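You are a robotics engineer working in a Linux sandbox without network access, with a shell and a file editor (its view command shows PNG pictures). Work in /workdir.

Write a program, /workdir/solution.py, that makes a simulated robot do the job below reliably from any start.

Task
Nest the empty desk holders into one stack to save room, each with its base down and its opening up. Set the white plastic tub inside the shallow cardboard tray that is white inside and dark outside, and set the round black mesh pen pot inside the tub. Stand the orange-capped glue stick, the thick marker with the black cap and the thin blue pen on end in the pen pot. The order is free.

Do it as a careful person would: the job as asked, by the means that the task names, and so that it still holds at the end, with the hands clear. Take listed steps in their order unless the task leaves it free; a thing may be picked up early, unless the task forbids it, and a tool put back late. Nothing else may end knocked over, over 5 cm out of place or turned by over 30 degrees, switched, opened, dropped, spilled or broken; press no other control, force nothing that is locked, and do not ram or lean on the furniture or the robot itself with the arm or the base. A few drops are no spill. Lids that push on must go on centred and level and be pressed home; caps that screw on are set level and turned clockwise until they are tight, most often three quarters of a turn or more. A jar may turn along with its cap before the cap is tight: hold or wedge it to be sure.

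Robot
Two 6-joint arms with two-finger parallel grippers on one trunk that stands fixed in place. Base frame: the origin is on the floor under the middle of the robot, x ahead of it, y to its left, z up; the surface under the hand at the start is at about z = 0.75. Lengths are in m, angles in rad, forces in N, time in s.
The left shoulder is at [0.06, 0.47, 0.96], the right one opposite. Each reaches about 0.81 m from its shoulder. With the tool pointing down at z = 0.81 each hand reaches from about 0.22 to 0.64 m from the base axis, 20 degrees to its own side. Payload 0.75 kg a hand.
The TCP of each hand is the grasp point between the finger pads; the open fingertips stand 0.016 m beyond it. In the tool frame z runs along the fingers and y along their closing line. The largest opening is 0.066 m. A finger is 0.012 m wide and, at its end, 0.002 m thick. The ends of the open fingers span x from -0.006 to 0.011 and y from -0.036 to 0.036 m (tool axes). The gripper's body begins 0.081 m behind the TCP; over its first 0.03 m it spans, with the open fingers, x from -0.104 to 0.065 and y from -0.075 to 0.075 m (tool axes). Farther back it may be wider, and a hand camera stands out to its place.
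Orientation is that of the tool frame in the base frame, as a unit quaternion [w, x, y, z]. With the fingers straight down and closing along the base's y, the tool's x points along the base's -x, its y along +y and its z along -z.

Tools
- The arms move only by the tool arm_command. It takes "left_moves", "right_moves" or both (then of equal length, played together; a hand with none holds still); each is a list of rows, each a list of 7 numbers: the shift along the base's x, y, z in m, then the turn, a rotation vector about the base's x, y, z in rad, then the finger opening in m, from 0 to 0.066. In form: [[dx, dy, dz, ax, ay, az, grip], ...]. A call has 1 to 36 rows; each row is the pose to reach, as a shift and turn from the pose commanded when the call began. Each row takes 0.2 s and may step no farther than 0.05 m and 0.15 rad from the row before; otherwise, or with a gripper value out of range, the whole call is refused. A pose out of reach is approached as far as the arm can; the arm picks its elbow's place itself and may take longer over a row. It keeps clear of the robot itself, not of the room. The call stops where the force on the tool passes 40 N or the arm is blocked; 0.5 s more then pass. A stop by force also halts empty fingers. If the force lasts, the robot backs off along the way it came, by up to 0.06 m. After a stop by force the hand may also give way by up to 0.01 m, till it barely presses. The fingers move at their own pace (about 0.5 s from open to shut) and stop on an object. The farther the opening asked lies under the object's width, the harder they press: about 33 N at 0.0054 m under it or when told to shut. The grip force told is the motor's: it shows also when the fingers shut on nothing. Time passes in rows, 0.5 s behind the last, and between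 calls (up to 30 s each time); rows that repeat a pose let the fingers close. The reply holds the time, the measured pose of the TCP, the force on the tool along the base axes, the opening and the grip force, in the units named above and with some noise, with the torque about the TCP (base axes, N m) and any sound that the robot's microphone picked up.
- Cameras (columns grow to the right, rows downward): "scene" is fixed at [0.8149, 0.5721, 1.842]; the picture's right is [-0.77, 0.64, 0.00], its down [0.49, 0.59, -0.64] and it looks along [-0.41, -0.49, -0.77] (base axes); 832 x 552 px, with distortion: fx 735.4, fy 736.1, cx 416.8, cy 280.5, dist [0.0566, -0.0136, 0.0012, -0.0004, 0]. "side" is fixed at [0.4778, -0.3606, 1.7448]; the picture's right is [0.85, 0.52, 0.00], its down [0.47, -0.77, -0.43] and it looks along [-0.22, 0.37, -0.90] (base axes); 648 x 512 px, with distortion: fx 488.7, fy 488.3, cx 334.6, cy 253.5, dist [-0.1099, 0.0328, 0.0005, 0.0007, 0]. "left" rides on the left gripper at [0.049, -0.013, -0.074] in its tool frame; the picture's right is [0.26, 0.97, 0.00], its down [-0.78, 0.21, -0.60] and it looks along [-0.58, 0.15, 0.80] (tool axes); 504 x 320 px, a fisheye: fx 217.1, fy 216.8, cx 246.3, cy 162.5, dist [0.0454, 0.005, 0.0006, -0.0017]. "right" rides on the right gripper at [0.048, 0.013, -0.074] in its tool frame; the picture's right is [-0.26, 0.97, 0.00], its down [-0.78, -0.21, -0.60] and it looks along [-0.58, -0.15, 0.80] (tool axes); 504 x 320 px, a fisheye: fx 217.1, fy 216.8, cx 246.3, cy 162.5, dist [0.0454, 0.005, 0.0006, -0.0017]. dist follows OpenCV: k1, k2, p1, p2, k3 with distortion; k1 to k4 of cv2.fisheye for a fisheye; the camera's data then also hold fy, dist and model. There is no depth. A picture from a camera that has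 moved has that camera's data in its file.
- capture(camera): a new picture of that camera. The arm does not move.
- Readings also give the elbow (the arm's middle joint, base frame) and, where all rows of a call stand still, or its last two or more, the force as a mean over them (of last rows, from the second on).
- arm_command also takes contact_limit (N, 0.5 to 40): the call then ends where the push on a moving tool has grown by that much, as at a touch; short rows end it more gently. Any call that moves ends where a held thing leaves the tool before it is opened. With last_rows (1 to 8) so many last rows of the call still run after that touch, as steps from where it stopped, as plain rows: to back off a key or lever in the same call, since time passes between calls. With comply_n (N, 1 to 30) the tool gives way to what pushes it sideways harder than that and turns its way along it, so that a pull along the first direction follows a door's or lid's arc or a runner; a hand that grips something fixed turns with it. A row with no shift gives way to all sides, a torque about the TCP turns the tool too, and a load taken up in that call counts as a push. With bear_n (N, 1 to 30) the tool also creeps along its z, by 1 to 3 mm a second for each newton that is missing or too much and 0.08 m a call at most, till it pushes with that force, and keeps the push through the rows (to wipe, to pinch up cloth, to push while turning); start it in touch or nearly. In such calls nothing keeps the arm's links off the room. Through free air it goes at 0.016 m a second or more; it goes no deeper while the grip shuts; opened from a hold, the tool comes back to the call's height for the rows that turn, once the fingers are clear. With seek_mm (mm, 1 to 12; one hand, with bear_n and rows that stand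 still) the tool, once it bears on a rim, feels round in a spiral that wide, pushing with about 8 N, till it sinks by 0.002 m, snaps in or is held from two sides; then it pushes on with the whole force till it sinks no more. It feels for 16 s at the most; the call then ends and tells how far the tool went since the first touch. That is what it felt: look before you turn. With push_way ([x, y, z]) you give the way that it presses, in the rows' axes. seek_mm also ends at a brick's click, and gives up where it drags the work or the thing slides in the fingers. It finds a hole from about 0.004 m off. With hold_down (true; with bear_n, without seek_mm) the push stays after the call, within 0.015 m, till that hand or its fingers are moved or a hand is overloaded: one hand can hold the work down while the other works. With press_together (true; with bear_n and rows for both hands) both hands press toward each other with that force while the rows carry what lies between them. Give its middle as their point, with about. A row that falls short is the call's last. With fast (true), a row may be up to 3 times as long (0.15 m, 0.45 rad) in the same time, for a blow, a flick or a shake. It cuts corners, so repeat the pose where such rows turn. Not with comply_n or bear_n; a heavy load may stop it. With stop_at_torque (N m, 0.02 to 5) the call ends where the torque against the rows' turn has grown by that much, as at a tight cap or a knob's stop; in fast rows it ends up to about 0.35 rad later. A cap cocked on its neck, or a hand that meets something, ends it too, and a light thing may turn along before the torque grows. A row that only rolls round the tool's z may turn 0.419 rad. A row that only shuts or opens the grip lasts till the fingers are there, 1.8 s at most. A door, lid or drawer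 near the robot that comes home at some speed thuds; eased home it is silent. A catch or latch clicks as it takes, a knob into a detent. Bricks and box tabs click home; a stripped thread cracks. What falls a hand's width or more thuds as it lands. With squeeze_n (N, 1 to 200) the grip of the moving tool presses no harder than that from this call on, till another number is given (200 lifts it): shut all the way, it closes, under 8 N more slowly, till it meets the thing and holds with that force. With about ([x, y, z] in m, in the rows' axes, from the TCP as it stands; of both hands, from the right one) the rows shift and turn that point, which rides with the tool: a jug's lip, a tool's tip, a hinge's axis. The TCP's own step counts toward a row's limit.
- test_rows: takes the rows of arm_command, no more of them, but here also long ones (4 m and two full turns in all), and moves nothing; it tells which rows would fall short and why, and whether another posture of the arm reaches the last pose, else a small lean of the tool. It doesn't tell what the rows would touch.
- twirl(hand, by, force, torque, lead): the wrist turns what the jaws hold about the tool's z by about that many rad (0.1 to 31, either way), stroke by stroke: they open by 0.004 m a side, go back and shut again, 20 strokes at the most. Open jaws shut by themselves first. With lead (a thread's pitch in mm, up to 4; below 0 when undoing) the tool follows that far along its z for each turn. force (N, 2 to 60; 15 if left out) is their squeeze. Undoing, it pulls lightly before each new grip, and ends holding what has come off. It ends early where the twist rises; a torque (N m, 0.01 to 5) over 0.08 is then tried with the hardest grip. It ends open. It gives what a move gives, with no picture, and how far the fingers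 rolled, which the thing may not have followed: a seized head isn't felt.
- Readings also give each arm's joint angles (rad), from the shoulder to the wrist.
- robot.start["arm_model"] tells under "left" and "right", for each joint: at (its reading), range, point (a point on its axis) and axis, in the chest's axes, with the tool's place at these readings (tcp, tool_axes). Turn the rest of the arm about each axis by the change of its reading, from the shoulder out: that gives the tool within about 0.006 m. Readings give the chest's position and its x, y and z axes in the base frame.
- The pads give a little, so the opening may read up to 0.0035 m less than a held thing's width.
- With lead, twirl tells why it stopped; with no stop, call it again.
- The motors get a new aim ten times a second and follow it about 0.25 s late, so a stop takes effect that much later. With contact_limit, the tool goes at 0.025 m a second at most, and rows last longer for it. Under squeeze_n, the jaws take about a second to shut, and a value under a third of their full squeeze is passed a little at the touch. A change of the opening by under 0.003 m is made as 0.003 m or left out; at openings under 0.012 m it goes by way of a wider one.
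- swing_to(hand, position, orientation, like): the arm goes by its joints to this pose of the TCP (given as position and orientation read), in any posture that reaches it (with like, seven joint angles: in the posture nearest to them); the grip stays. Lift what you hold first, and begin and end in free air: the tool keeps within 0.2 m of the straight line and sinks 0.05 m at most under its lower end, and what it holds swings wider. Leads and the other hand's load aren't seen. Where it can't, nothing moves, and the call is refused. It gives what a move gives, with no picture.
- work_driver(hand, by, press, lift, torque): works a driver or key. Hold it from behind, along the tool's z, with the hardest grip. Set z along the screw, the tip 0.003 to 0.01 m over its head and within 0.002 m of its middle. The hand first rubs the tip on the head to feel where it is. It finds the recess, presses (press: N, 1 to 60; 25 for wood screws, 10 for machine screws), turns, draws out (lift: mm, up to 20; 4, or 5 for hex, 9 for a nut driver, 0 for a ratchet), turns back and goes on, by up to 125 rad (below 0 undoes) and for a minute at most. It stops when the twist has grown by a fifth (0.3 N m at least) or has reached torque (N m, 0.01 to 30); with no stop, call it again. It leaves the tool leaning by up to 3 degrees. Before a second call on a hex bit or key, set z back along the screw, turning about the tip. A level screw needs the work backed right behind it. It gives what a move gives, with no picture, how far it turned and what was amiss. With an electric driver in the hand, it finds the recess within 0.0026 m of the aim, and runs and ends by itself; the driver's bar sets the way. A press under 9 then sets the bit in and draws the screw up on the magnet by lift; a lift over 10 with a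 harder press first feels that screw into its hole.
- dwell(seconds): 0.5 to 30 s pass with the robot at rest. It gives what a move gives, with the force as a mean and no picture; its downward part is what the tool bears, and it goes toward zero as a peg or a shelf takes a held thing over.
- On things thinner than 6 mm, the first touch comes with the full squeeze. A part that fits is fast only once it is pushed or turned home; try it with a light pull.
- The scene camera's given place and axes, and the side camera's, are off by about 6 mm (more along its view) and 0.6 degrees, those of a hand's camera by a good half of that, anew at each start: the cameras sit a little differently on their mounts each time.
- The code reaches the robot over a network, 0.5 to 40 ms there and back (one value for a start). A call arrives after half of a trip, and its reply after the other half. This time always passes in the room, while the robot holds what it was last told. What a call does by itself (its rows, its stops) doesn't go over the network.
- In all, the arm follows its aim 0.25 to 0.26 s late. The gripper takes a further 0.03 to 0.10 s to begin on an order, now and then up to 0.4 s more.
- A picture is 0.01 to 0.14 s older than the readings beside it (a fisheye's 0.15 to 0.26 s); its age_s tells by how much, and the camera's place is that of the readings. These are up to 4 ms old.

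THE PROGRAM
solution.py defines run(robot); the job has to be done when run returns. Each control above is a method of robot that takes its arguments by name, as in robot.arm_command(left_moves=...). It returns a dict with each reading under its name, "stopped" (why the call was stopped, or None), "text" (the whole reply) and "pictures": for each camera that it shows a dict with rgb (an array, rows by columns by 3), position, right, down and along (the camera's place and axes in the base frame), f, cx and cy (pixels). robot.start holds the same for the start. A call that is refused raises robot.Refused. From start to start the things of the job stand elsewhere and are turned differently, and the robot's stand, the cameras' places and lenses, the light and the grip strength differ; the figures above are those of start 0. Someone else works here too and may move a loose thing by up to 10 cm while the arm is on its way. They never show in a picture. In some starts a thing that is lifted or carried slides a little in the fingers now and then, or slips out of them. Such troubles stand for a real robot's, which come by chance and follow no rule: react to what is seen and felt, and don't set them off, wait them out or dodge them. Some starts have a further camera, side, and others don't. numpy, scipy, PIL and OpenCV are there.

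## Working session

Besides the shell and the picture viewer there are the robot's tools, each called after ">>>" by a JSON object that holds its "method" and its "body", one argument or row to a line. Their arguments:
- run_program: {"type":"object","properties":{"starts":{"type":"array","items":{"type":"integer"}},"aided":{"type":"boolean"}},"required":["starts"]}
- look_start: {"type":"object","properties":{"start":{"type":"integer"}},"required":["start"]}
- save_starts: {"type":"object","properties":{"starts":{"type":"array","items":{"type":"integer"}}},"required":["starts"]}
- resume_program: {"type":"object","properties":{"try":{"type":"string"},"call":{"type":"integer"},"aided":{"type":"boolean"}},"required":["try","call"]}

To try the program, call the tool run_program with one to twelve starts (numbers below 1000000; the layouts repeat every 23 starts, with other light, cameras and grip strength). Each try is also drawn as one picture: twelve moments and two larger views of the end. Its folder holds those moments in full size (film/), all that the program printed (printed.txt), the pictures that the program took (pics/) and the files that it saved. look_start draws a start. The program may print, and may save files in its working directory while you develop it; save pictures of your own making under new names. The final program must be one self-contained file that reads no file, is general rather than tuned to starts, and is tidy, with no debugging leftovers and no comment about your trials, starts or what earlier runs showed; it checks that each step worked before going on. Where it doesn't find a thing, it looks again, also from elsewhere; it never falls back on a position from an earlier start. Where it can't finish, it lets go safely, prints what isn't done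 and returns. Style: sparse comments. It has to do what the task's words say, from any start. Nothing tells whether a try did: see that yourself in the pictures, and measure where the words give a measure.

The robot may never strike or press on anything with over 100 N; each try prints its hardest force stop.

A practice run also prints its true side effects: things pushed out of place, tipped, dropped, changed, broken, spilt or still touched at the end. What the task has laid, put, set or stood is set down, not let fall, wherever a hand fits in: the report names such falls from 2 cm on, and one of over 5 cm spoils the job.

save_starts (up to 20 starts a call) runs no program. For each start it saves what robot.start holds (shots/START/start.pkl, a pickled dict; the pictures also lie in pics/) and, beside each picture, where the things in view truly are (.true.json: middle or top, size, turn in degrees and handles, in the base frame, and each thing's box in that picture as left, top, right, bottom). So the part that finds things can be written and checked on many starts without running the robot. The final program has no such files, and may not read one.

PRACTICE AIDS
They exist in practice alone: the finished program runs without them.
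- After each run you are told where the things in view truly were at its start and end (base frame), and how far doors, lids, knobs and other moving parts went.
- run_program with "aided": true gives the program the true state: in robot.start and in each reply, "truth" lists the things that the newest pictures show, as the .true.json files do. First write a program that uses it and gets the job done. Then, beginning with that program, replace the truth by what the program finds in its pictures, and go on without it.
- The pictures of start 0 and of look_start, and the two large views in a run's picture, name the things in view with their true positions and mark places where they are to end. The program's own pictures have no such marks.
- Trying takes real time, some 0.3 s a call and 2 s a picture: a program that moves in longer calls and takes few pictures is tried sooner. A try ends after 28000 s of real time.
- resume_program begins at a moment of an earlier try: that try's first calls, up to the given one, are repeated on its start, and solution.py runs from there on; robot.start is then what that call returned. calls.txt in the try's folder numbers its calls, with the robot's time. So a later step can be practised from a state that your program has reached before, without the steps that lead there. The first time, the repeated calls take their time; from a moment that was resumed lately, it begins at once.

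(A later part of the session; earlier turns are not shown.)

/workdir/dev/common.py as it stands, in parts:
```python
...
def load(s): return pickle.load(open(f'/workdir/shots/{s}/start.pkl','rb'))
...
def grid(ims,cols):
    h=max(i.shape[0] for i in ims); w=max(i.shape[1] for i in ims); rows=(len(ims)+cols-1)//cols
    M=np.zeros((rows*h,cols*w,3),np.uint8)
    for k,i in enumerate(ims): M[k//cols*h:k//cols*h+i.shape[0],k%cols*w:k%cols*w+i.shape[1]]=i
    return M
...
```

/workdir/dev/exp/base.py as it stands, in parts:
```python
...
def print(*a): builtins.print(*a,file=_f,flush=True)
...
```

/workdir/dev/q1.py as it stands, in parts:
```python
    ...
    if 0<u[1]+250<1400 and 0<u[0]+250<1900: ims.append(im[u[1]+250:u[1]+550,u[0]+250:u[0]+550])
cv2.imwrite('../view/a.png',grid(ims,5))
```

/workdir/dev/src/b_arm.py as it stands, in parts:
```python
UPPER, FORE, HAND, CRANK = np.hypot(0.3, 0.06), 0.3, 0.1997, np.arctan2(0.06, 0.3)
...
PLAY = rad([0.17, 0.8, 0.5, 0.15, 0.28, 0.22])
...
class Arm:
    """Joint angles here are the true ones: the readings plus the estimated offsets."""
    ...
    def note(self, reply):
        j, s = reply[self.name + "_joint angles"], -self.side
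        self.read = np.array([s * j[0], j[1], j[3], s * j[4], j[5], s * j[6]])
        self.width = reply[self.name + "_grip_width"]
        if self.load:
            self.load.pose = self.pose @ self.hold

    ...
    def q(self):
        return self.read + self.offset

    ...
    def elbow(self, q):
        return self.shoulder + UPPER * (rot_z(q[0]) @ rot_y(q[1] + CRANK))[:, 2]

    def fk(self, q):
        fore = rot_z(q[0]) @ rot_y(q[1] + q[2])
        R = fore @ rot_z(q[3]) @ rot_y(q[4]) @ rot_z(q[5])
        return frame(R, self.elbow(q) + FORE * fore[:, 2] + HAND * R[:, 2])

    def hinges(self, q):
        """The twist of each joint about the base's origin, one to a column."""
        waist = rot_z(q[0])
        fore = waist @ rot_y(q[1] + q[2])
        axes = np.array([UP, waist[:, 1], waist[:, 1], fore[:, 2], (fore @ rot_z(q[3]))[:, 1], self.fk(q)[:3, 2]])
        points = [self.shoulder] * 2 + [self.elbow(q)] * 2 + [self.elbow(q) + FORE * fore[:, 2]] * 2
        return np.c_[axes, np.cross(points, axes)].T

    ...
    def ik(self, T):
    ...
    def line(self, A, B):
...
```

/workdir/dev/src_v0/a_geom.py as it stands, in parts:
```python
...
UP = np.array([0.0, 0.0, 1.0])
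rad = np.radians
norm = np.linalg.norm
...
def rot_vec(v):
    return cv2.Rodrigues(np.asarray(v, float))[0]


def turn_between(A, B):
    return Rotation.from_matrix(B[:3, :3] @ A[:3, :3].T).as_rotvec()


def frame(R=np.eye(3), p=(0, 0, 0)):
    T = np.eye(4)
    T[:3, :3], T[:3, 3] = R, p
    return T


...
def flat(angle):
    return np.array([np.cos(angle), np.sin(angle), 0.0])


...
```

```bash
cd /workdir/dev; cat > q2.py <<'E'
import pickle,sys,numpy as np
np.set_printoptions(precision=1,suppress=True,linewidth=200)
L=pickle.load(open(f'/workdir/runs/{sys.argv[1]}/log.pkl','rb'))
for k in map(int,sys.argv[2:]):
    n,kw,r=L[k]; p=L[k-1][2]; a='left' if 'left_moves' in kw else 'right'
    if n!='arm_command': print(k,n); continue
    M=np.array(kw[a+'_moves']); print(k,kw.get('contact_limit'),'rows',len(M),'cmd',M[0,:3]*1e3,M[-1,:3]*1e3,'went',(np.array(r[a+'_position'])-p[a+'_position'])*1e3,'F',p[a+'_ft_force'],'->',r[a+'_ft_force'],f"dt {r['t']-p['t']:.1f}",(r['stopped'] or '')[:110])
E
python3 q2.py 010_start73 35 36 37 46 47 56 57 58 66 67 68 77 78 79 90 91 92 101 102 116 117 131 132
```

```text
35 None rows 3 cmd [ -0.7   2.  -10.1] [ -1.7   3.9 -20.1] went [ -1.2   3.5 -19. ] F [1.6, -0.2, 6.7] -> [3.7, -1.2, 6.7] dt 1.4 
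36 8 rows 7 cmd [ 0.3  1.9 -3.3] [ -0.9   6.9 -19.9] went [ -1.3   6.  -20.6] F [3.7, -1.2, 6.7] -> [4.0, -0.2, 6.6] dt 1.9 
37 6 rows 8 cmd [ 0.2  1.4 -3.8] [ -0.4   6.6 -19.8] went [ -1.7   5.9 -19.2] F [4.0, -0.2, 6.6] -> [3.3, 0.3, -0.7] dt 2.1 stopped in row 8 (right hand): the force on the tool changed by as much as was asked; the commanded pose now l
46 7 rows 15 cmd [ 0.1 -0.4 -4.3] [  2.4   0.2 -53.6] went [  0.    3.5 -53.6] F [3.1, 1.2, 5.6] -> [2.5, 2.9, 5.9] dt 3.5 
47 5 rows 22 cmd [-0.3  0.  -3.4] [  2.   -2.6 -41.8] went [  1.5  -0.8 -21.8] F [2.5, 2.9, 5.9] -> [-0.6, -2.8, 0.4] dt 3.3 stopped in row 14 (right hand): the force on the tool changed by as much as was asked; the commanded pose now 
56 None rows 4 cmd [-0.2  1.1 -8.3] [ -0.8   3.5 -24.8] went [ -0.4   2.9 -24.4] F [0.6, -1.3, 8.0] -> [1.2, -2.3, 8.7] dt 1.5 
57 8 rows 7 cmd [ 0.   0.1 -3.4] [ -0.1   0.8 -20.3] went [ -0.6   2.  -20.8] F [1.2, -2.3, 8.7] -> [0.3, -2.3, 8.5] dt 2.0 
58 6 rows 8 cmd [-1.   0.1 -3.6] [ -0.8  -0.5 -20.6] went [  0.   -0.4 -20.1] F [0.3, -2.3, 8.5] -> [2.4, -0.9, 9.2] dt 2.1 
66 None rows 4 cmd [ 4.2 -0.8  0.9] [ 8.3 -2.2 -6.8] went [  6.9  -0.9 -11.9] F [2.5, -3.4, 5.8] -> [-15.9, 22.4, -7.2] dt 1.9 
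67 7 rows 24 cmd [-1.1  1.4 -9.6] [ -2.3  -1.5 -96.2] went [-0.1  0.8 -3.2] F [-15.9, 22.4, -7.2] -> [-13.3, 19.0, -6.8] dt 1.4 stopped in row 3 (left hand): the force on the tool changed by as much as was asked; the commanded pose now li
68 5 rows 36 cmd [-0.5  0.6 -6. ] [ -1.5  -1.5 -81.3] went [-0.1  1.6  0.2] F [-13.3, 19.0, -6.8] -> [-13.3, 20.7, -6.6] dt 1.3 stopped in row 4 (left hand): the force on the tool changed by as much as was asked; the commanded pose now li
77 None rows 2 cmd [ -4.8   4.5 -21. ] [ -4.8   4.5 -21. ] went [ -5.1   4.7 -20.1] F [2.8, -1.0, 7.5] -> [1.9, -1.3, 6.9] dt 1.1 
78 8 rows 4 cmd [ -1.2   0.5 -12.5] [ -0.1  -0.8 -19.7] went [  1.6  -0.8 -19.5] F [1.9, -1.3, 6.9] -> [2.8, -0.4, 7.6] dt 1.6 
79 6 rows 5 cmd [ -0.7   0.6 -11.7] [ -0.1  -0.3 -19.9] went [ -1.3   0.4 -20.1] F [2.8, -0.4, 7.6] -> [3.6, -1.0, 7.0] dt 1.8 
90 None rows 3 cmd [-0.6 -2.6 -2.7] [-2.1 -3.6 -7. ] went [-3.1 -1.7 -6.5] F [5.6, -8.1, 5.5] -> [-14.9, 20.4, -6.1] dt 1.7 
91 7 rows 25 cmd [-1.3  1.1 -9.6] [ -0.1   0.  -97.7] went [-1.2  0.5 -5.1] F [-14.9, 20.4, -6.1] -> [-12.5, 15.8, -7.0] dt 1.4 stopped in row 3 (left hand): the force on the tool changed by as much as was asked; the commanded pose now li
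92 5 rows 36 cmd [-0.6  0.5 -7.5] [  2.8   0.6 -82.7] went [-0.8  0.9  1.1] F [-12.5, 15.8, -7.0] -> [-13.9, 17.0, -6.1] dt 1.0 stopped in row 2 (left hand): the force on the tool changed by as much as was asked; the commanded pose now li
101 None rows 3 cmd [ -2.7  -5.4 -12.4] [ -3.4  -8.5 -21.6] went [ -3.1  -7.3 -22.7] F [4.2, -1.4, 5.0] -> [2.6, 0.1, 5.3] dt 1.8 
102 8 rows 5 cmd [ 0.1 -2.8 -6.2] [  3.6  -8.1 -14. ] went [ -2.2  -3.1 -16.7] F [2.6, 0.1, 5.3] -> [2.9, -1.9, -3.3] dt 1.4 stopped in row 4 (left hand): the force on the tool changed by as much as was asked; the commanded pose now li
116 None rows 4 cmd [-0.3 -0.6 -8.8] [ -0.5  -0.8 -26.4] went [ -0.9   2.3 -29.9] F [3.9, -1.8, 4.8] -> [-1.6, 1.6, 4.6] dt 2.1 
117 8 rows 6 cmd [ 0.4 -2.8 -3.4] [  2.8  -8.8 -13.3] went [-1.1 -0.6 -6.9] F [-1.6, 1.6, 4.6] -> [-4.1, 1.8, -1.6] dt 1.2 stopped in row 3 (left hand): the force on the tool changed by as much as was asked; the commanded pose now li
131 None rows 3 cmd [ -0.7  -3.9 -10.3] [ -0.   -6.8 -19.2] went [ -0.4  -4.4 -21.3] F [4.7, -2.6, 5.9] -> [-1.3, 1.3, 4.6] dt 1.9 
132 8 rows 7 cmd [ 0.8 -1.7 -2.6] [  1.3  -4.9 -17. ] went [-2.6 -0.4 -7.3] F [-1.3, 1.3, 4.6] -> [-4.6, 1.0, -2.8] dt 1.1 stopped in row 3 (left hand): the force on the tool changed by as much as was asked; the commanded pose now li
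```

```bash
cd /workdir/dev; cat > q3.py <<'E'
from replay import *
from scipy.optimize import least_squares
np.set_printoptions(precision=3,suppress=True,linewidth=200)
class Rb: pass
D=[]
for run_ in sys.argv[1:]:
    L=pickle.load(open(f'/workdir/runs/{run_}/log.pkl','rb')); r=Rb(); r.start=L[0][2]; A={n:Arm(r,n) for n in('left','right')}
    def st(a,rep):
        a.note(rep); T=a.fk(a.read); F=np.array(rep[a.name+'_ft_force']); M=np.array(rep[a.name+'_wrist_torque'])
        return a.read.copy(),-a.hinges(a.read).T@np.r_[M+np.cross(T[:3,3],F),F]
    for k,(n,kw,rep) in enumerate(L):
        if n!='arm_command': continue
        a=A['left' if 'left_moves' in kw else 'right']; q0,t0=st(a,L[k-1][2]); q1,t1=st(a,rep); M=np.array(kw[a.name+'_moves'])
        D.append(dict(run=run_,k=k,a=a,q0=q0,t0=t0,q1=q1,t1=t1,M=M,stop=rep['stopped'],w=a.width))
pickle.dump(D,open('/tmp/moves.pkl','wb'))
D=[d for d in D if not d['stop'] and abs(d['M'][-1,:6]).max()>0]
def feats(a,q):
    T=a.fk(q); H=a.hinges(q); pts=[a.elbow(q),T[:3,3]-HAND*T[:3,2],T[:3,3]]
    return np.array([(H.T@np.r_[np.cross(p,UP),UP])*(np.arange(6)<n) for p,n in zip(pts,(2,4,6))]).T
for d in D: d['g0'],d['g1']=feats(d['a'],d['q0']),feats(d['a'],d['q1'])
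def res(x):
    out=[]
    for d in D:
        a=d['a']; c=[a.fk(d['q'+i]+x[:6]*d['t'+i]+x[6:12]*(d['g'+i]@np.r_[x[12],1,x[13]])) for i in'01']; m=d['M'][-1]
        out.append(np.r_[(c[1][:3,3]-c[0][:3,3]-m[:3])*1e3,np.degrees(turn_between(frame(rot_vec(m[3:6])@c[0][:3,:3]),c[1]))*3])
    return np.array(out)
x=least_squares(lambda x:res(x).ravel(),np.r_[[.005]*6,[0]*6,0,0],loss='soft_l1',x_scale=.01).x
print('compl deg/Nm',np.degrees(x[:6]),'sag',x[6:]); R=res(x); print(len(D),'rms',R.std(0),'mad',np.median(abs(R),0))
import matplotlib
E
python3 q3.py 010_start7{0,1,2,3} 2>&1 | grep -v -i -E "matplotlib|Traceback|File"
```

```text
compl deg/Nm [ 0.008  0.27  -0.043  0.073  0.025  1.608] sag [ 0.     0.027  0.026  9.099  1.966  0.    -0.681  0.006]
452 rms [2.887 2.248 6.732 1.82  1.838 1.047] mad [1.767 1.476 2.914 0.901 1.171 0.639]
```

```bash
cd /workdir/dev; cat > q4.py <<'E'
from replay import *
D=pickle.load(open('/tmp/moves.pkl','rb')); D=[d for d in D if not d['stop'] and 0<abs(d['M'][-1,:3]).max()<.07 and norm(d['M'][-1,3:6])<.15]
X=[]
for d in D:
    a=d['a']; T=a.fk(d['q0']); m=d['M'][-1]; qc=a.ik(frame(rot_vec(m[3:6])@T[:3,:3],T[:3,3]+m[:3]))
    if qc is not None: X.append([np.degrees(qc-d['q1']),d['t1']-d['t0'],np.degrees(d['q1']-d['q0']),d['t1'],np.degrees(qc-d['q0'])])
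X=np.array(X); print(len(X))
def plot(x,y,lab):
    im=np.full((300,320,3),255,np.uint8); sx=np.percentile(abs(x),98)*1.1; sy=np.percentile(abs(y),99)*1.1
    cv2.line(im,(160,0),(160,300),(200,)*3); cv2.line(im,(0,150),(320,150),(200,)*3)
    for a,b in zip(x,y): cv2.circle(im,(int(160+155*a/sx),int(150-145*b/sy)),2,(200,0,0),-1)
    return cv2.putText(im,f'{lab} x{sx:.2f} y{sy:.2f}',(3,14),0,.45,(0,0,0))
cv2.imwrite('../view/a.png',grid([plot(X[:,1,j],X[:,0,j],f'j{j} dtau|dlead') for j in range(6)]+[plot(X[:,2,j].clip(-2,2),X[:,3,j],f'j{j} dq|tau') for j in range(6)],6))
E
python3 q4.py
```

```text
Traceback (most recent call last):
  File "/workdir/dev/q4.py", line 2, in <module>
    D=pickle.load(open('/tmp/moves.pkl','rb')); D=[d for d in D if not d['stop'] and 0<abs(d['M'][-1,:3]).max()<.07 and norm(d['M'][-1,3:6])<.15]
AttributeError: Can't get attribute 'Rb' on <module '__main__' from '/workdir/dev/q4.py'>
```

View /workdir/view/a.png

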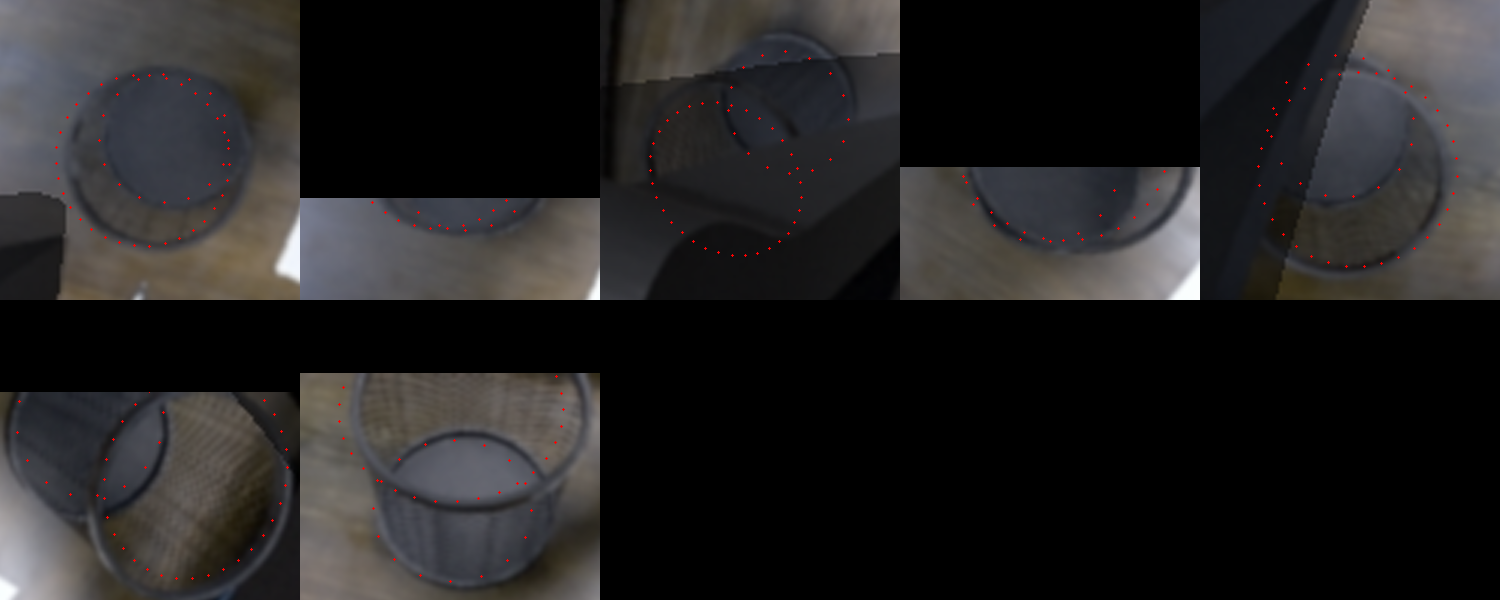

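```bash
cd /workdir/dev; sed -i 's/^from replay import \*/from replay import *\nclass Rb: pass/' q4.py; python3 q4.py
```

```text
161
```

View /workdir/view/a.png

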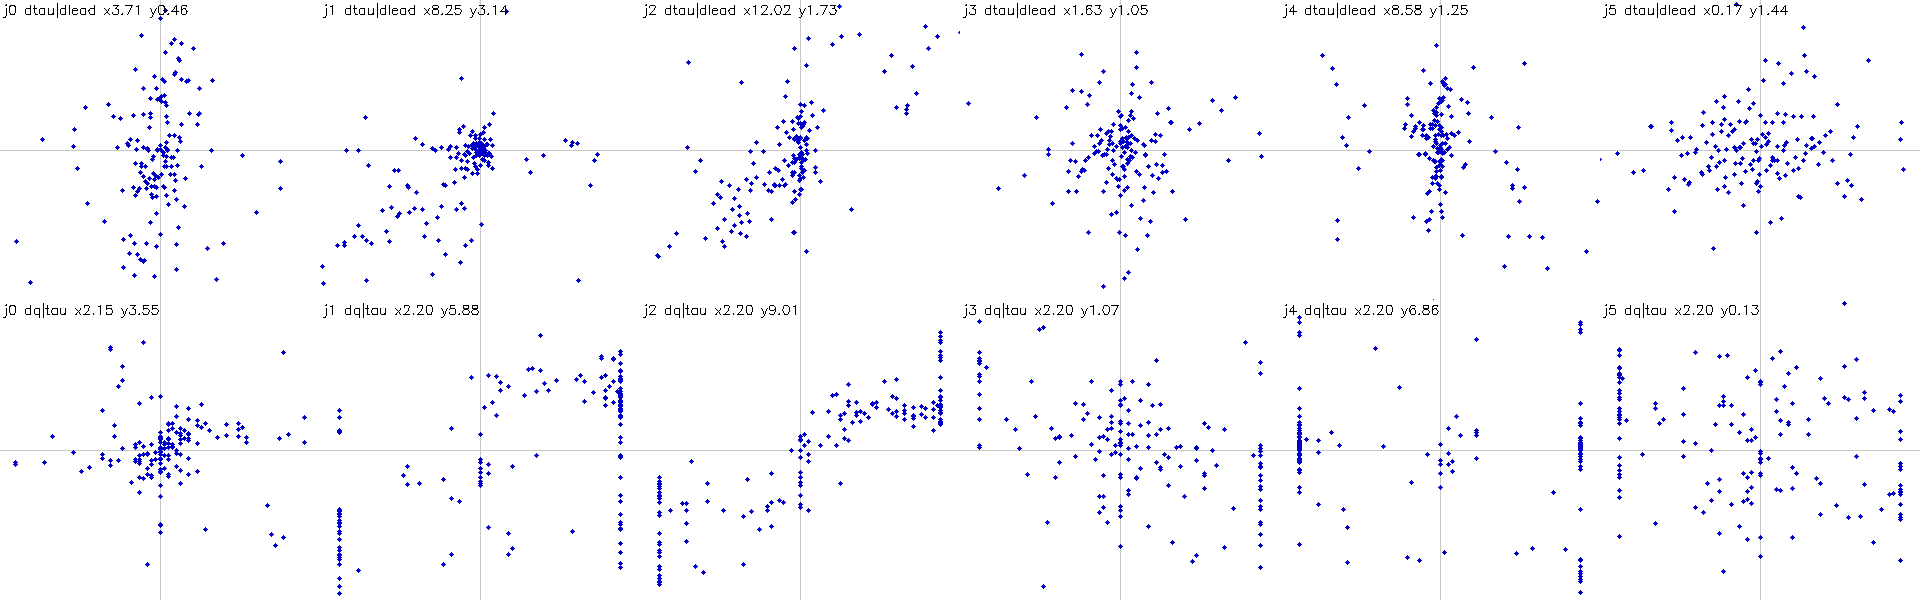

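```bash
cd /workdir/dev; sed -i 's/np.r_\[M+np.cross(T\[:3,3\],F),F\]/np.r_[np.cross(T[:3,3]-HAND*T[:3,2],F),F]/' q3.py; python3 q3.py 010_start7{0,1,2,3} 2>&1 | grep -v -i -E "matplotlib|Traceback|File"; sed -i 's/for j in range(6)/for j in range(3)/g' q4.py; python3 q4.py
```

```text
compl deg/Nm [ 0.118  0.365  0.118 41.666 48.712  2.326] sag [ 0.091  0.016  0.013  0.073  0.033 -0.     1.581  0.807]
452 rms [1.351 1.361 1.94  0.856 1.005 0.957] mad [0.944 0.863 1.316 0.493 0.628 0.648]
161
```

View /workdir/view/a.png

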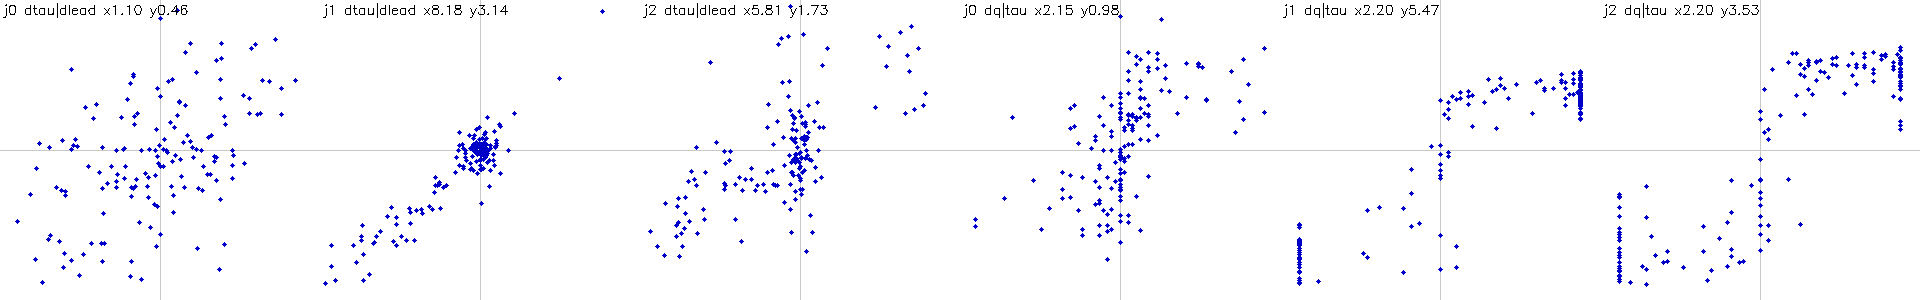

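```bash
cd /workdir/dev; cat > q5.py <<'E'
from replay import *
class Rb: pass
np.set_printoptions(precision=2,suppress=True,linewidth=200)
D=pickle.load(open('/tmp/moves.pkl','rb'))
# idle drift
dr=[];last={}
for d in D:
    key=(d['run'],d['a'].name)
    if key in last and d['k']-last[key]['k']>6: dr.append(np.r_[np.degrees(d['q0']-last[key]['q1']),d['t0'][:3]-last[key]['t1'][:3]])
    last[key]=d
print('idle drift',np.abs(dr).mean(0),np.abs(dr).max(0))
def grav(a,q):
    H=a.hinges(q); T=a.fk(q); pts=[a.elbow(q),T[:3,3]-HAND*T[:3,2],T[:3,3]]
    return np.array([-(H.T@np.r_[np.cross(p,UP),UP])*(np.arange(6)<n) for p,n in zip(pts,(2,4,6))]).T
P=[]
for d in D:
    if d['stop'] or len(d['M'])<3: continue
    a=d['a']; T=a.fk(d['q0']); qs=[a.ik(frame(rot_vec(m[3:6])@T[:3,:3],T[:3,3]+m[:3])) for m in d['M'][-4:]]
    if any(q is None for q in qs) or abs(d['M'][-1,:3]).max()<.015: continue
    P.append((int(d['run'][-1]),a.side,np.degrees(qs[-1]-qs[0]),d['t1'],grav(a,d['q1'])@[1.58,1,.8],np.degrees(d['q1']-d['q0'])))
ims=[]
for j in (0,1,2):
    im=np.full((420,600,3),255,np.uint8); cv2.line(im,(0,210),(600,210),(200,)*3)
    for r,s,dq,t,g,tot in P:
        if abs(dq[j])>1 and abs(tot[j])>1: cv2.circle(im,(int((abs(g[j]) if j else abs(g[1]))*400+20),int(210-t[j]*35)),3,[(255,0,0),(0,160,0),(0,0,255),(0,0,0)][r],-1 if dq[j]>0 else 1)
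    ims.append(im)
cv2.imwrite('../view/a.png',grid(ims,3))
E
python3 q5.py
```

```text
idle drift [0.04 0.02 0.03 0.07 0.03 0.05 0.35 1.22 1.34] [0.4  0.17 0.23 0.57 0.23 0.63 1.23 3.25 3.9 ]
```

View /workdir/view/a.png

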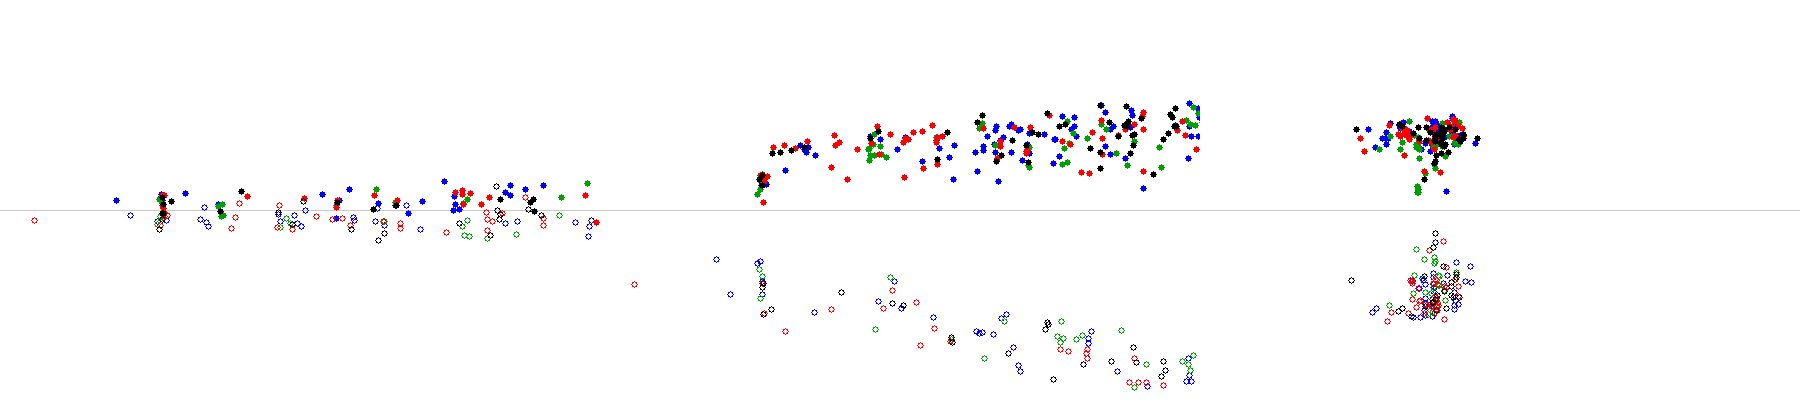

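```bash
cd /workdir/dev; cat > q6.py <<'E'
from replay import *
class Rb: pass
np.set_printoptions(precision=2,suppress=True,linewidth=200)
L=pickle.load(open(f'/workdir/runs/010_start73/log.pkl','rb')); r=Rb(); r.start=L[0][2]; A={n:Arm(r,n) for n in('left','right')}
def st(a,rep):
    a.note(rep); T=a.fk(a.read); F=np.array(rep[a.name+'_ft_force'])
    return np.degrees(a.read),(-a.hinges(a.read).T@np.r_[np.cross(T[:3,3]-HAND*T[:3,2],F),F])[:3]
for nm,ks in(('left',(41,42,45,46,47,50,51)),('right',(62,63,66,67,71,72,75,77)),('left',(75,77,78,79,81,82,83))):
    for k in ks: print(nm,k,L[k][2]['t'],list(L[k][1])[:1],*st(A[nm],L[k][2]))
print(L[67][2]['text'][:900])
E
python3 q6.py
```

```text
left 41 106.8 ['left_moves'] [-15.81  17.02  79.81 -47.1   78.38  87.32] [-0.29  2.17  2.04]
left 42 111.0 ['right_moves'] [-15.81  17.02  79.81 -47.1   78.38  87.38] [-0.36  2.07  1.8 ]
left 45 113.0 ['right_moves'] [-15.81  17.02  79.81 -47.1   78.38  87.38] [-0.31  1.99  1.82]
left 46 116.5 ['right_moves'] [-15.81  17.02  79.81 -47.1   78.38  87.38] [-0.26  2.22  1.96]
left 47 119.8 ['right_moves'] [-15.81  17.02  79.81 -47.1   78.38  87.61] [-0.71 -0.17  0.98]
left 50 121.8 ['right_moves'] [-15.81  17.02  79.81 -47.1   78.38  87.61] [-0.18  0.3   1.12]
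left 51 123.8 ['right_moves'] [-15.81  17.02  79.81 -47.1   78.38  87.61] [-0.09  0.26  1.17]
right 62 142.4 ['right_moves'] [ 32.09   6.99 105.02  48.99  47.9  -80.79] [-0.88 -2.02  1.63]
right 63 147.9 ['left_moves'] [ 32.03   6.99 105.02  49.1   47.9  -80.79] [-0.81 -2.12  1.64]
right 66 149.8 ['left_moves'] [ 32.03   6.99 105.02  49.1   47.9  -80.79] [-0.53 -2.36  1.44]
right 67 151.2 ['left_moves'] [ 32.03   6.99 105.02  49.5   47.78 -81.42] [-0.05  0.06  2.02]
right 71 154.6 ['left_moves'] [ 32.03   6.99 105.02  49.5   47.78 -81.42] [0.31 0.22 1.04]
right 72 156.7 ['left_moves'] [ 32.03   6.99 105.02  49.5   47.78 -81.42] [ 0.26 -0.23  0.56]
right 75 162.1 ['left_moves'] [ 32.03   6.99 105.02  49.5   47.78 -81.42] [ 0.29 -0.16  0.97]
right 77 163.2 ['left_moves'] [ 32.03   6.99 105.02  49.5   47.78 -81.42] [ 0.45 -0.22  0.86]
left 75 162.1 ['left_moves'] [-27.79   6.88 118.2  -25.73  37.59  54.72] [-0.14  2.21  2.35]
left 77 163.2 ['left_moves'] [-27.27   8.71 120.09 -27.9   35.58  57.12] [0.1  2.11 2.04]
left 78 164.8 ['left_moves'] [-27.27  11.4  121.12 -30.71  32.2   60.5 ] [-0.31  2.37  2.22]
left 79 166.6 ['left_moves'] [-27.39  14.09 122.21 -33.98  28.99  63.88] [-0.26  2.15  2.24]
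left 81 168.2 ['left_moves'] [-27.39  14.09 122.38 -34.72  28.71  64.8 ] [0.05 1.66 1.  ]
left 82 169.7 ['left_moves'] [-27.27  10.03 120.72 -28.42  35.12  57.41] [-0.04 -3.8  -2.82]
left 83 172.7 ['right_moves'] [-27.27  10.03 120.72 -28.42  35.12  57.41] [ 0.16 -3.81 -2.9 ]
t: 151.2
left_position: [0.3937, 0.0405, 0.948]
left_orientation: [0.072, 0.005, 0.997, 0.005]
left_ft_force: [-13.3, 19.0, -6.8]
left_wrist_torque: [-0.23, -0.31, 0.01]
left_grip_width: 0.003
left_gripper_force: 29.9
left_joint angles: [0.955, 0.649, 0.0, 0.977, -0.122, 1.44, 0.956]
left_elbow: [0.1922, 0.283, 1.163]
right_position: [0.3921, -0.1296, 0.999]
right_orientation: [0.293, -0.625, 0.677, 0.256]
right_ft_force: [6.8, 4.4, 4.0]
right_wrist_torque: [-0.15, 0.24, 0.38]
right_grip_width: 0.066
right_gripper_force: 0.0
right_joint angles: [0.559, 0.122, 0.0, 1.833, 0.864, 0.834, -1.421]
right_elbow: [0.141, -0.4189, 1.251]
left joints allow a turn about the tool's z of: [4.014, -2.094]
chest position: [-0.0002, 0.0001, 0.9599]
chest axes: [[1.0, 0.0, 0.0], [0.0, 1.0, 0.0], [0.0, 0.0, 1.0]]
stopped in row 3 (left hand): the force on the tool changed by as much as was asked; the comm
```

```bash
cd /workdir/dev; cat > q7.py <<'E'
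from replay import *
from scipy.optimize import least_squares
class Rb: pass
np.set_printoptions(precision=3,suppress=True,linewidth=200)
D=pickle.load(open('/tmp/moves.pkl','rb')); state={}; E=[]
def grav(a,q):
    T=a.fk(q); e=a.elbow(q); w=T[:3,3]-HAND*T[:3,2]; u=flat(q[0]); return np.array([(p-a.shoulder)@u for p in(e,w,T[:3,3])])
for d in D:
    a=d['a']; key=(d['run'],a.name); s=state.get(key,np.zeros(6)); d['d0']=s.copy(); T=a.fk(d['q0']); last=d['q0']
    if d['stop']:
        for n in('left','right'): state[d['run'],n]=np.zeros(6)
        continue
    qs=[a.ik(frame(rot_vec(m[3:6])@T[:3,:3],T[:3,3]+m[:3])) for m in d['M']]
    if any(q is None for q in qs): state[key]=np.sign(d['q1']-d['q0']); continue
    d['dq']=np.diff([d['q0']]+qs,axis=0)
    for dq in d['dq']: s=np.clip(s+dq/PLAY,-1,1)
    d['d1']=state[key]=s; d['g0'],d['g1']=grav(a,d['q0']),grav(a,d['q1'])
    if abs(d['M'][-1,:6]).max()>0: E.append(d)
def res(x,E=E):
    out=[]
    for d in E:
        a=d['a']; c=[]
        for i in'01':
            g=d['g'+i]; c.append(a.fk(d['q'+i]+rad(np.r_[x[:3]*d['t'+i][:3],0,0,0]+x[3:9]*d['d'+i]-np.r_[0,x[9:12]@g,x[12]*(g[1]-g[0])+x[13]*(g[2]-g[1]),0,x[14]*(g[2]-g[1]),0])))
        m=d['M'][-1]; out.append(np.r_[(c[1][:3,3]-c[0][:3,3]-m[:3])*1e3,np.degrees(turn_between(frame(rot_vec(m[3:6])@c[0][:3,:3]),c[1]))*3])
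    return np.array(out)
S=[d for d in E if abs(d['M'][-1,:3]).max()<.11 and norm(d['M'][-1,3:6])<.2]
for mask in([1]*15,[0,1,1,1,0,0,1,1,1,0,0,1,0,0,0],[0,1,1,1,0,1,1,1,1,0,1,0,0,0,0],[0,1,1,1,0,1,1,1,1,0,1,0,0,0,1]):
    m=np.array(mask); x=least_squares(lambda x:res(x*m).ravel(),np.zeros(15),loss='soft_l1').x*m
    print('k',x[:3],'h',x[3:9],'sag',x[9:]); print('  all',res(x).std(0),'short',len(S),res(x,S).std(0))
for j in(1,2):
  for sg in(1,-1):
    P=np.array([(d['g1'][1],d['t1'][j]) for d in E if len(d['dq'])>2 and sg*d['dq'][-4:,j].sum()>.015 and abs(d['dq'][-3:]).max()<.07]); c=np.polyfit(P[:,0],P[:,1],1); print(j,sg,len(P),c,(P[:,1]-np.polyval(c,P[:,0])).std())
E
python3 q7.py
```

```text
k [0.019 0.261 0.02 ] h [0.11  0.344 0.345 0.166 0.214 0.18 ] sag [0.488 1.631 0.821 0.604 0.541 0.232]
  all [1.151 1.155 1.705 0.695 0.764 0.639] short 192 [1.015 1.016 1.587 0.601 0.728 0.632]
k [0.    0.367 0.161] h [ 0.122  0.    -0.     0.159  0.207  0.176] sag [-0.     0.     2.617  0.     0.     0.   ]
  all [1.233 1.239 2.033 0.756 0.872 0.655] short 192 [1.17  1.066 1.876 0.656 0.803 0.637]
k [0.    0.378 0.02 ] h [ 0.124 -0.     0.308  0.166  0.209  0.187] sag [0.    2.718 0.    0.    0.    0.   ]
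  all [1.201 1.228 1.954 0.72  0.861 0.645] short 192 [1.052 1.052 1.787 0.598 0.732 0.64 ]
k [0.    0.377 0.022] h [0.121 0.    0.306 0.166 0.194 0.187] sag [-0.     2.699  0.     0.     0.     1.505]
  all [1.189 1.214 1.942 0.727 0.833 0.645] short 192 [1.035 1.045 1.779 0.598 0.734 0.643]
1 1 130 [2.131 1.13 ] 0.4807910864531051
1 -1 66 [-4.354 -1.986] 0.7950486126678213
2 1 75 [-1.193  2.371] 0.4725040685865848
2 -1 76 [ 1.527 -2.947] 0.8529833487019186
```

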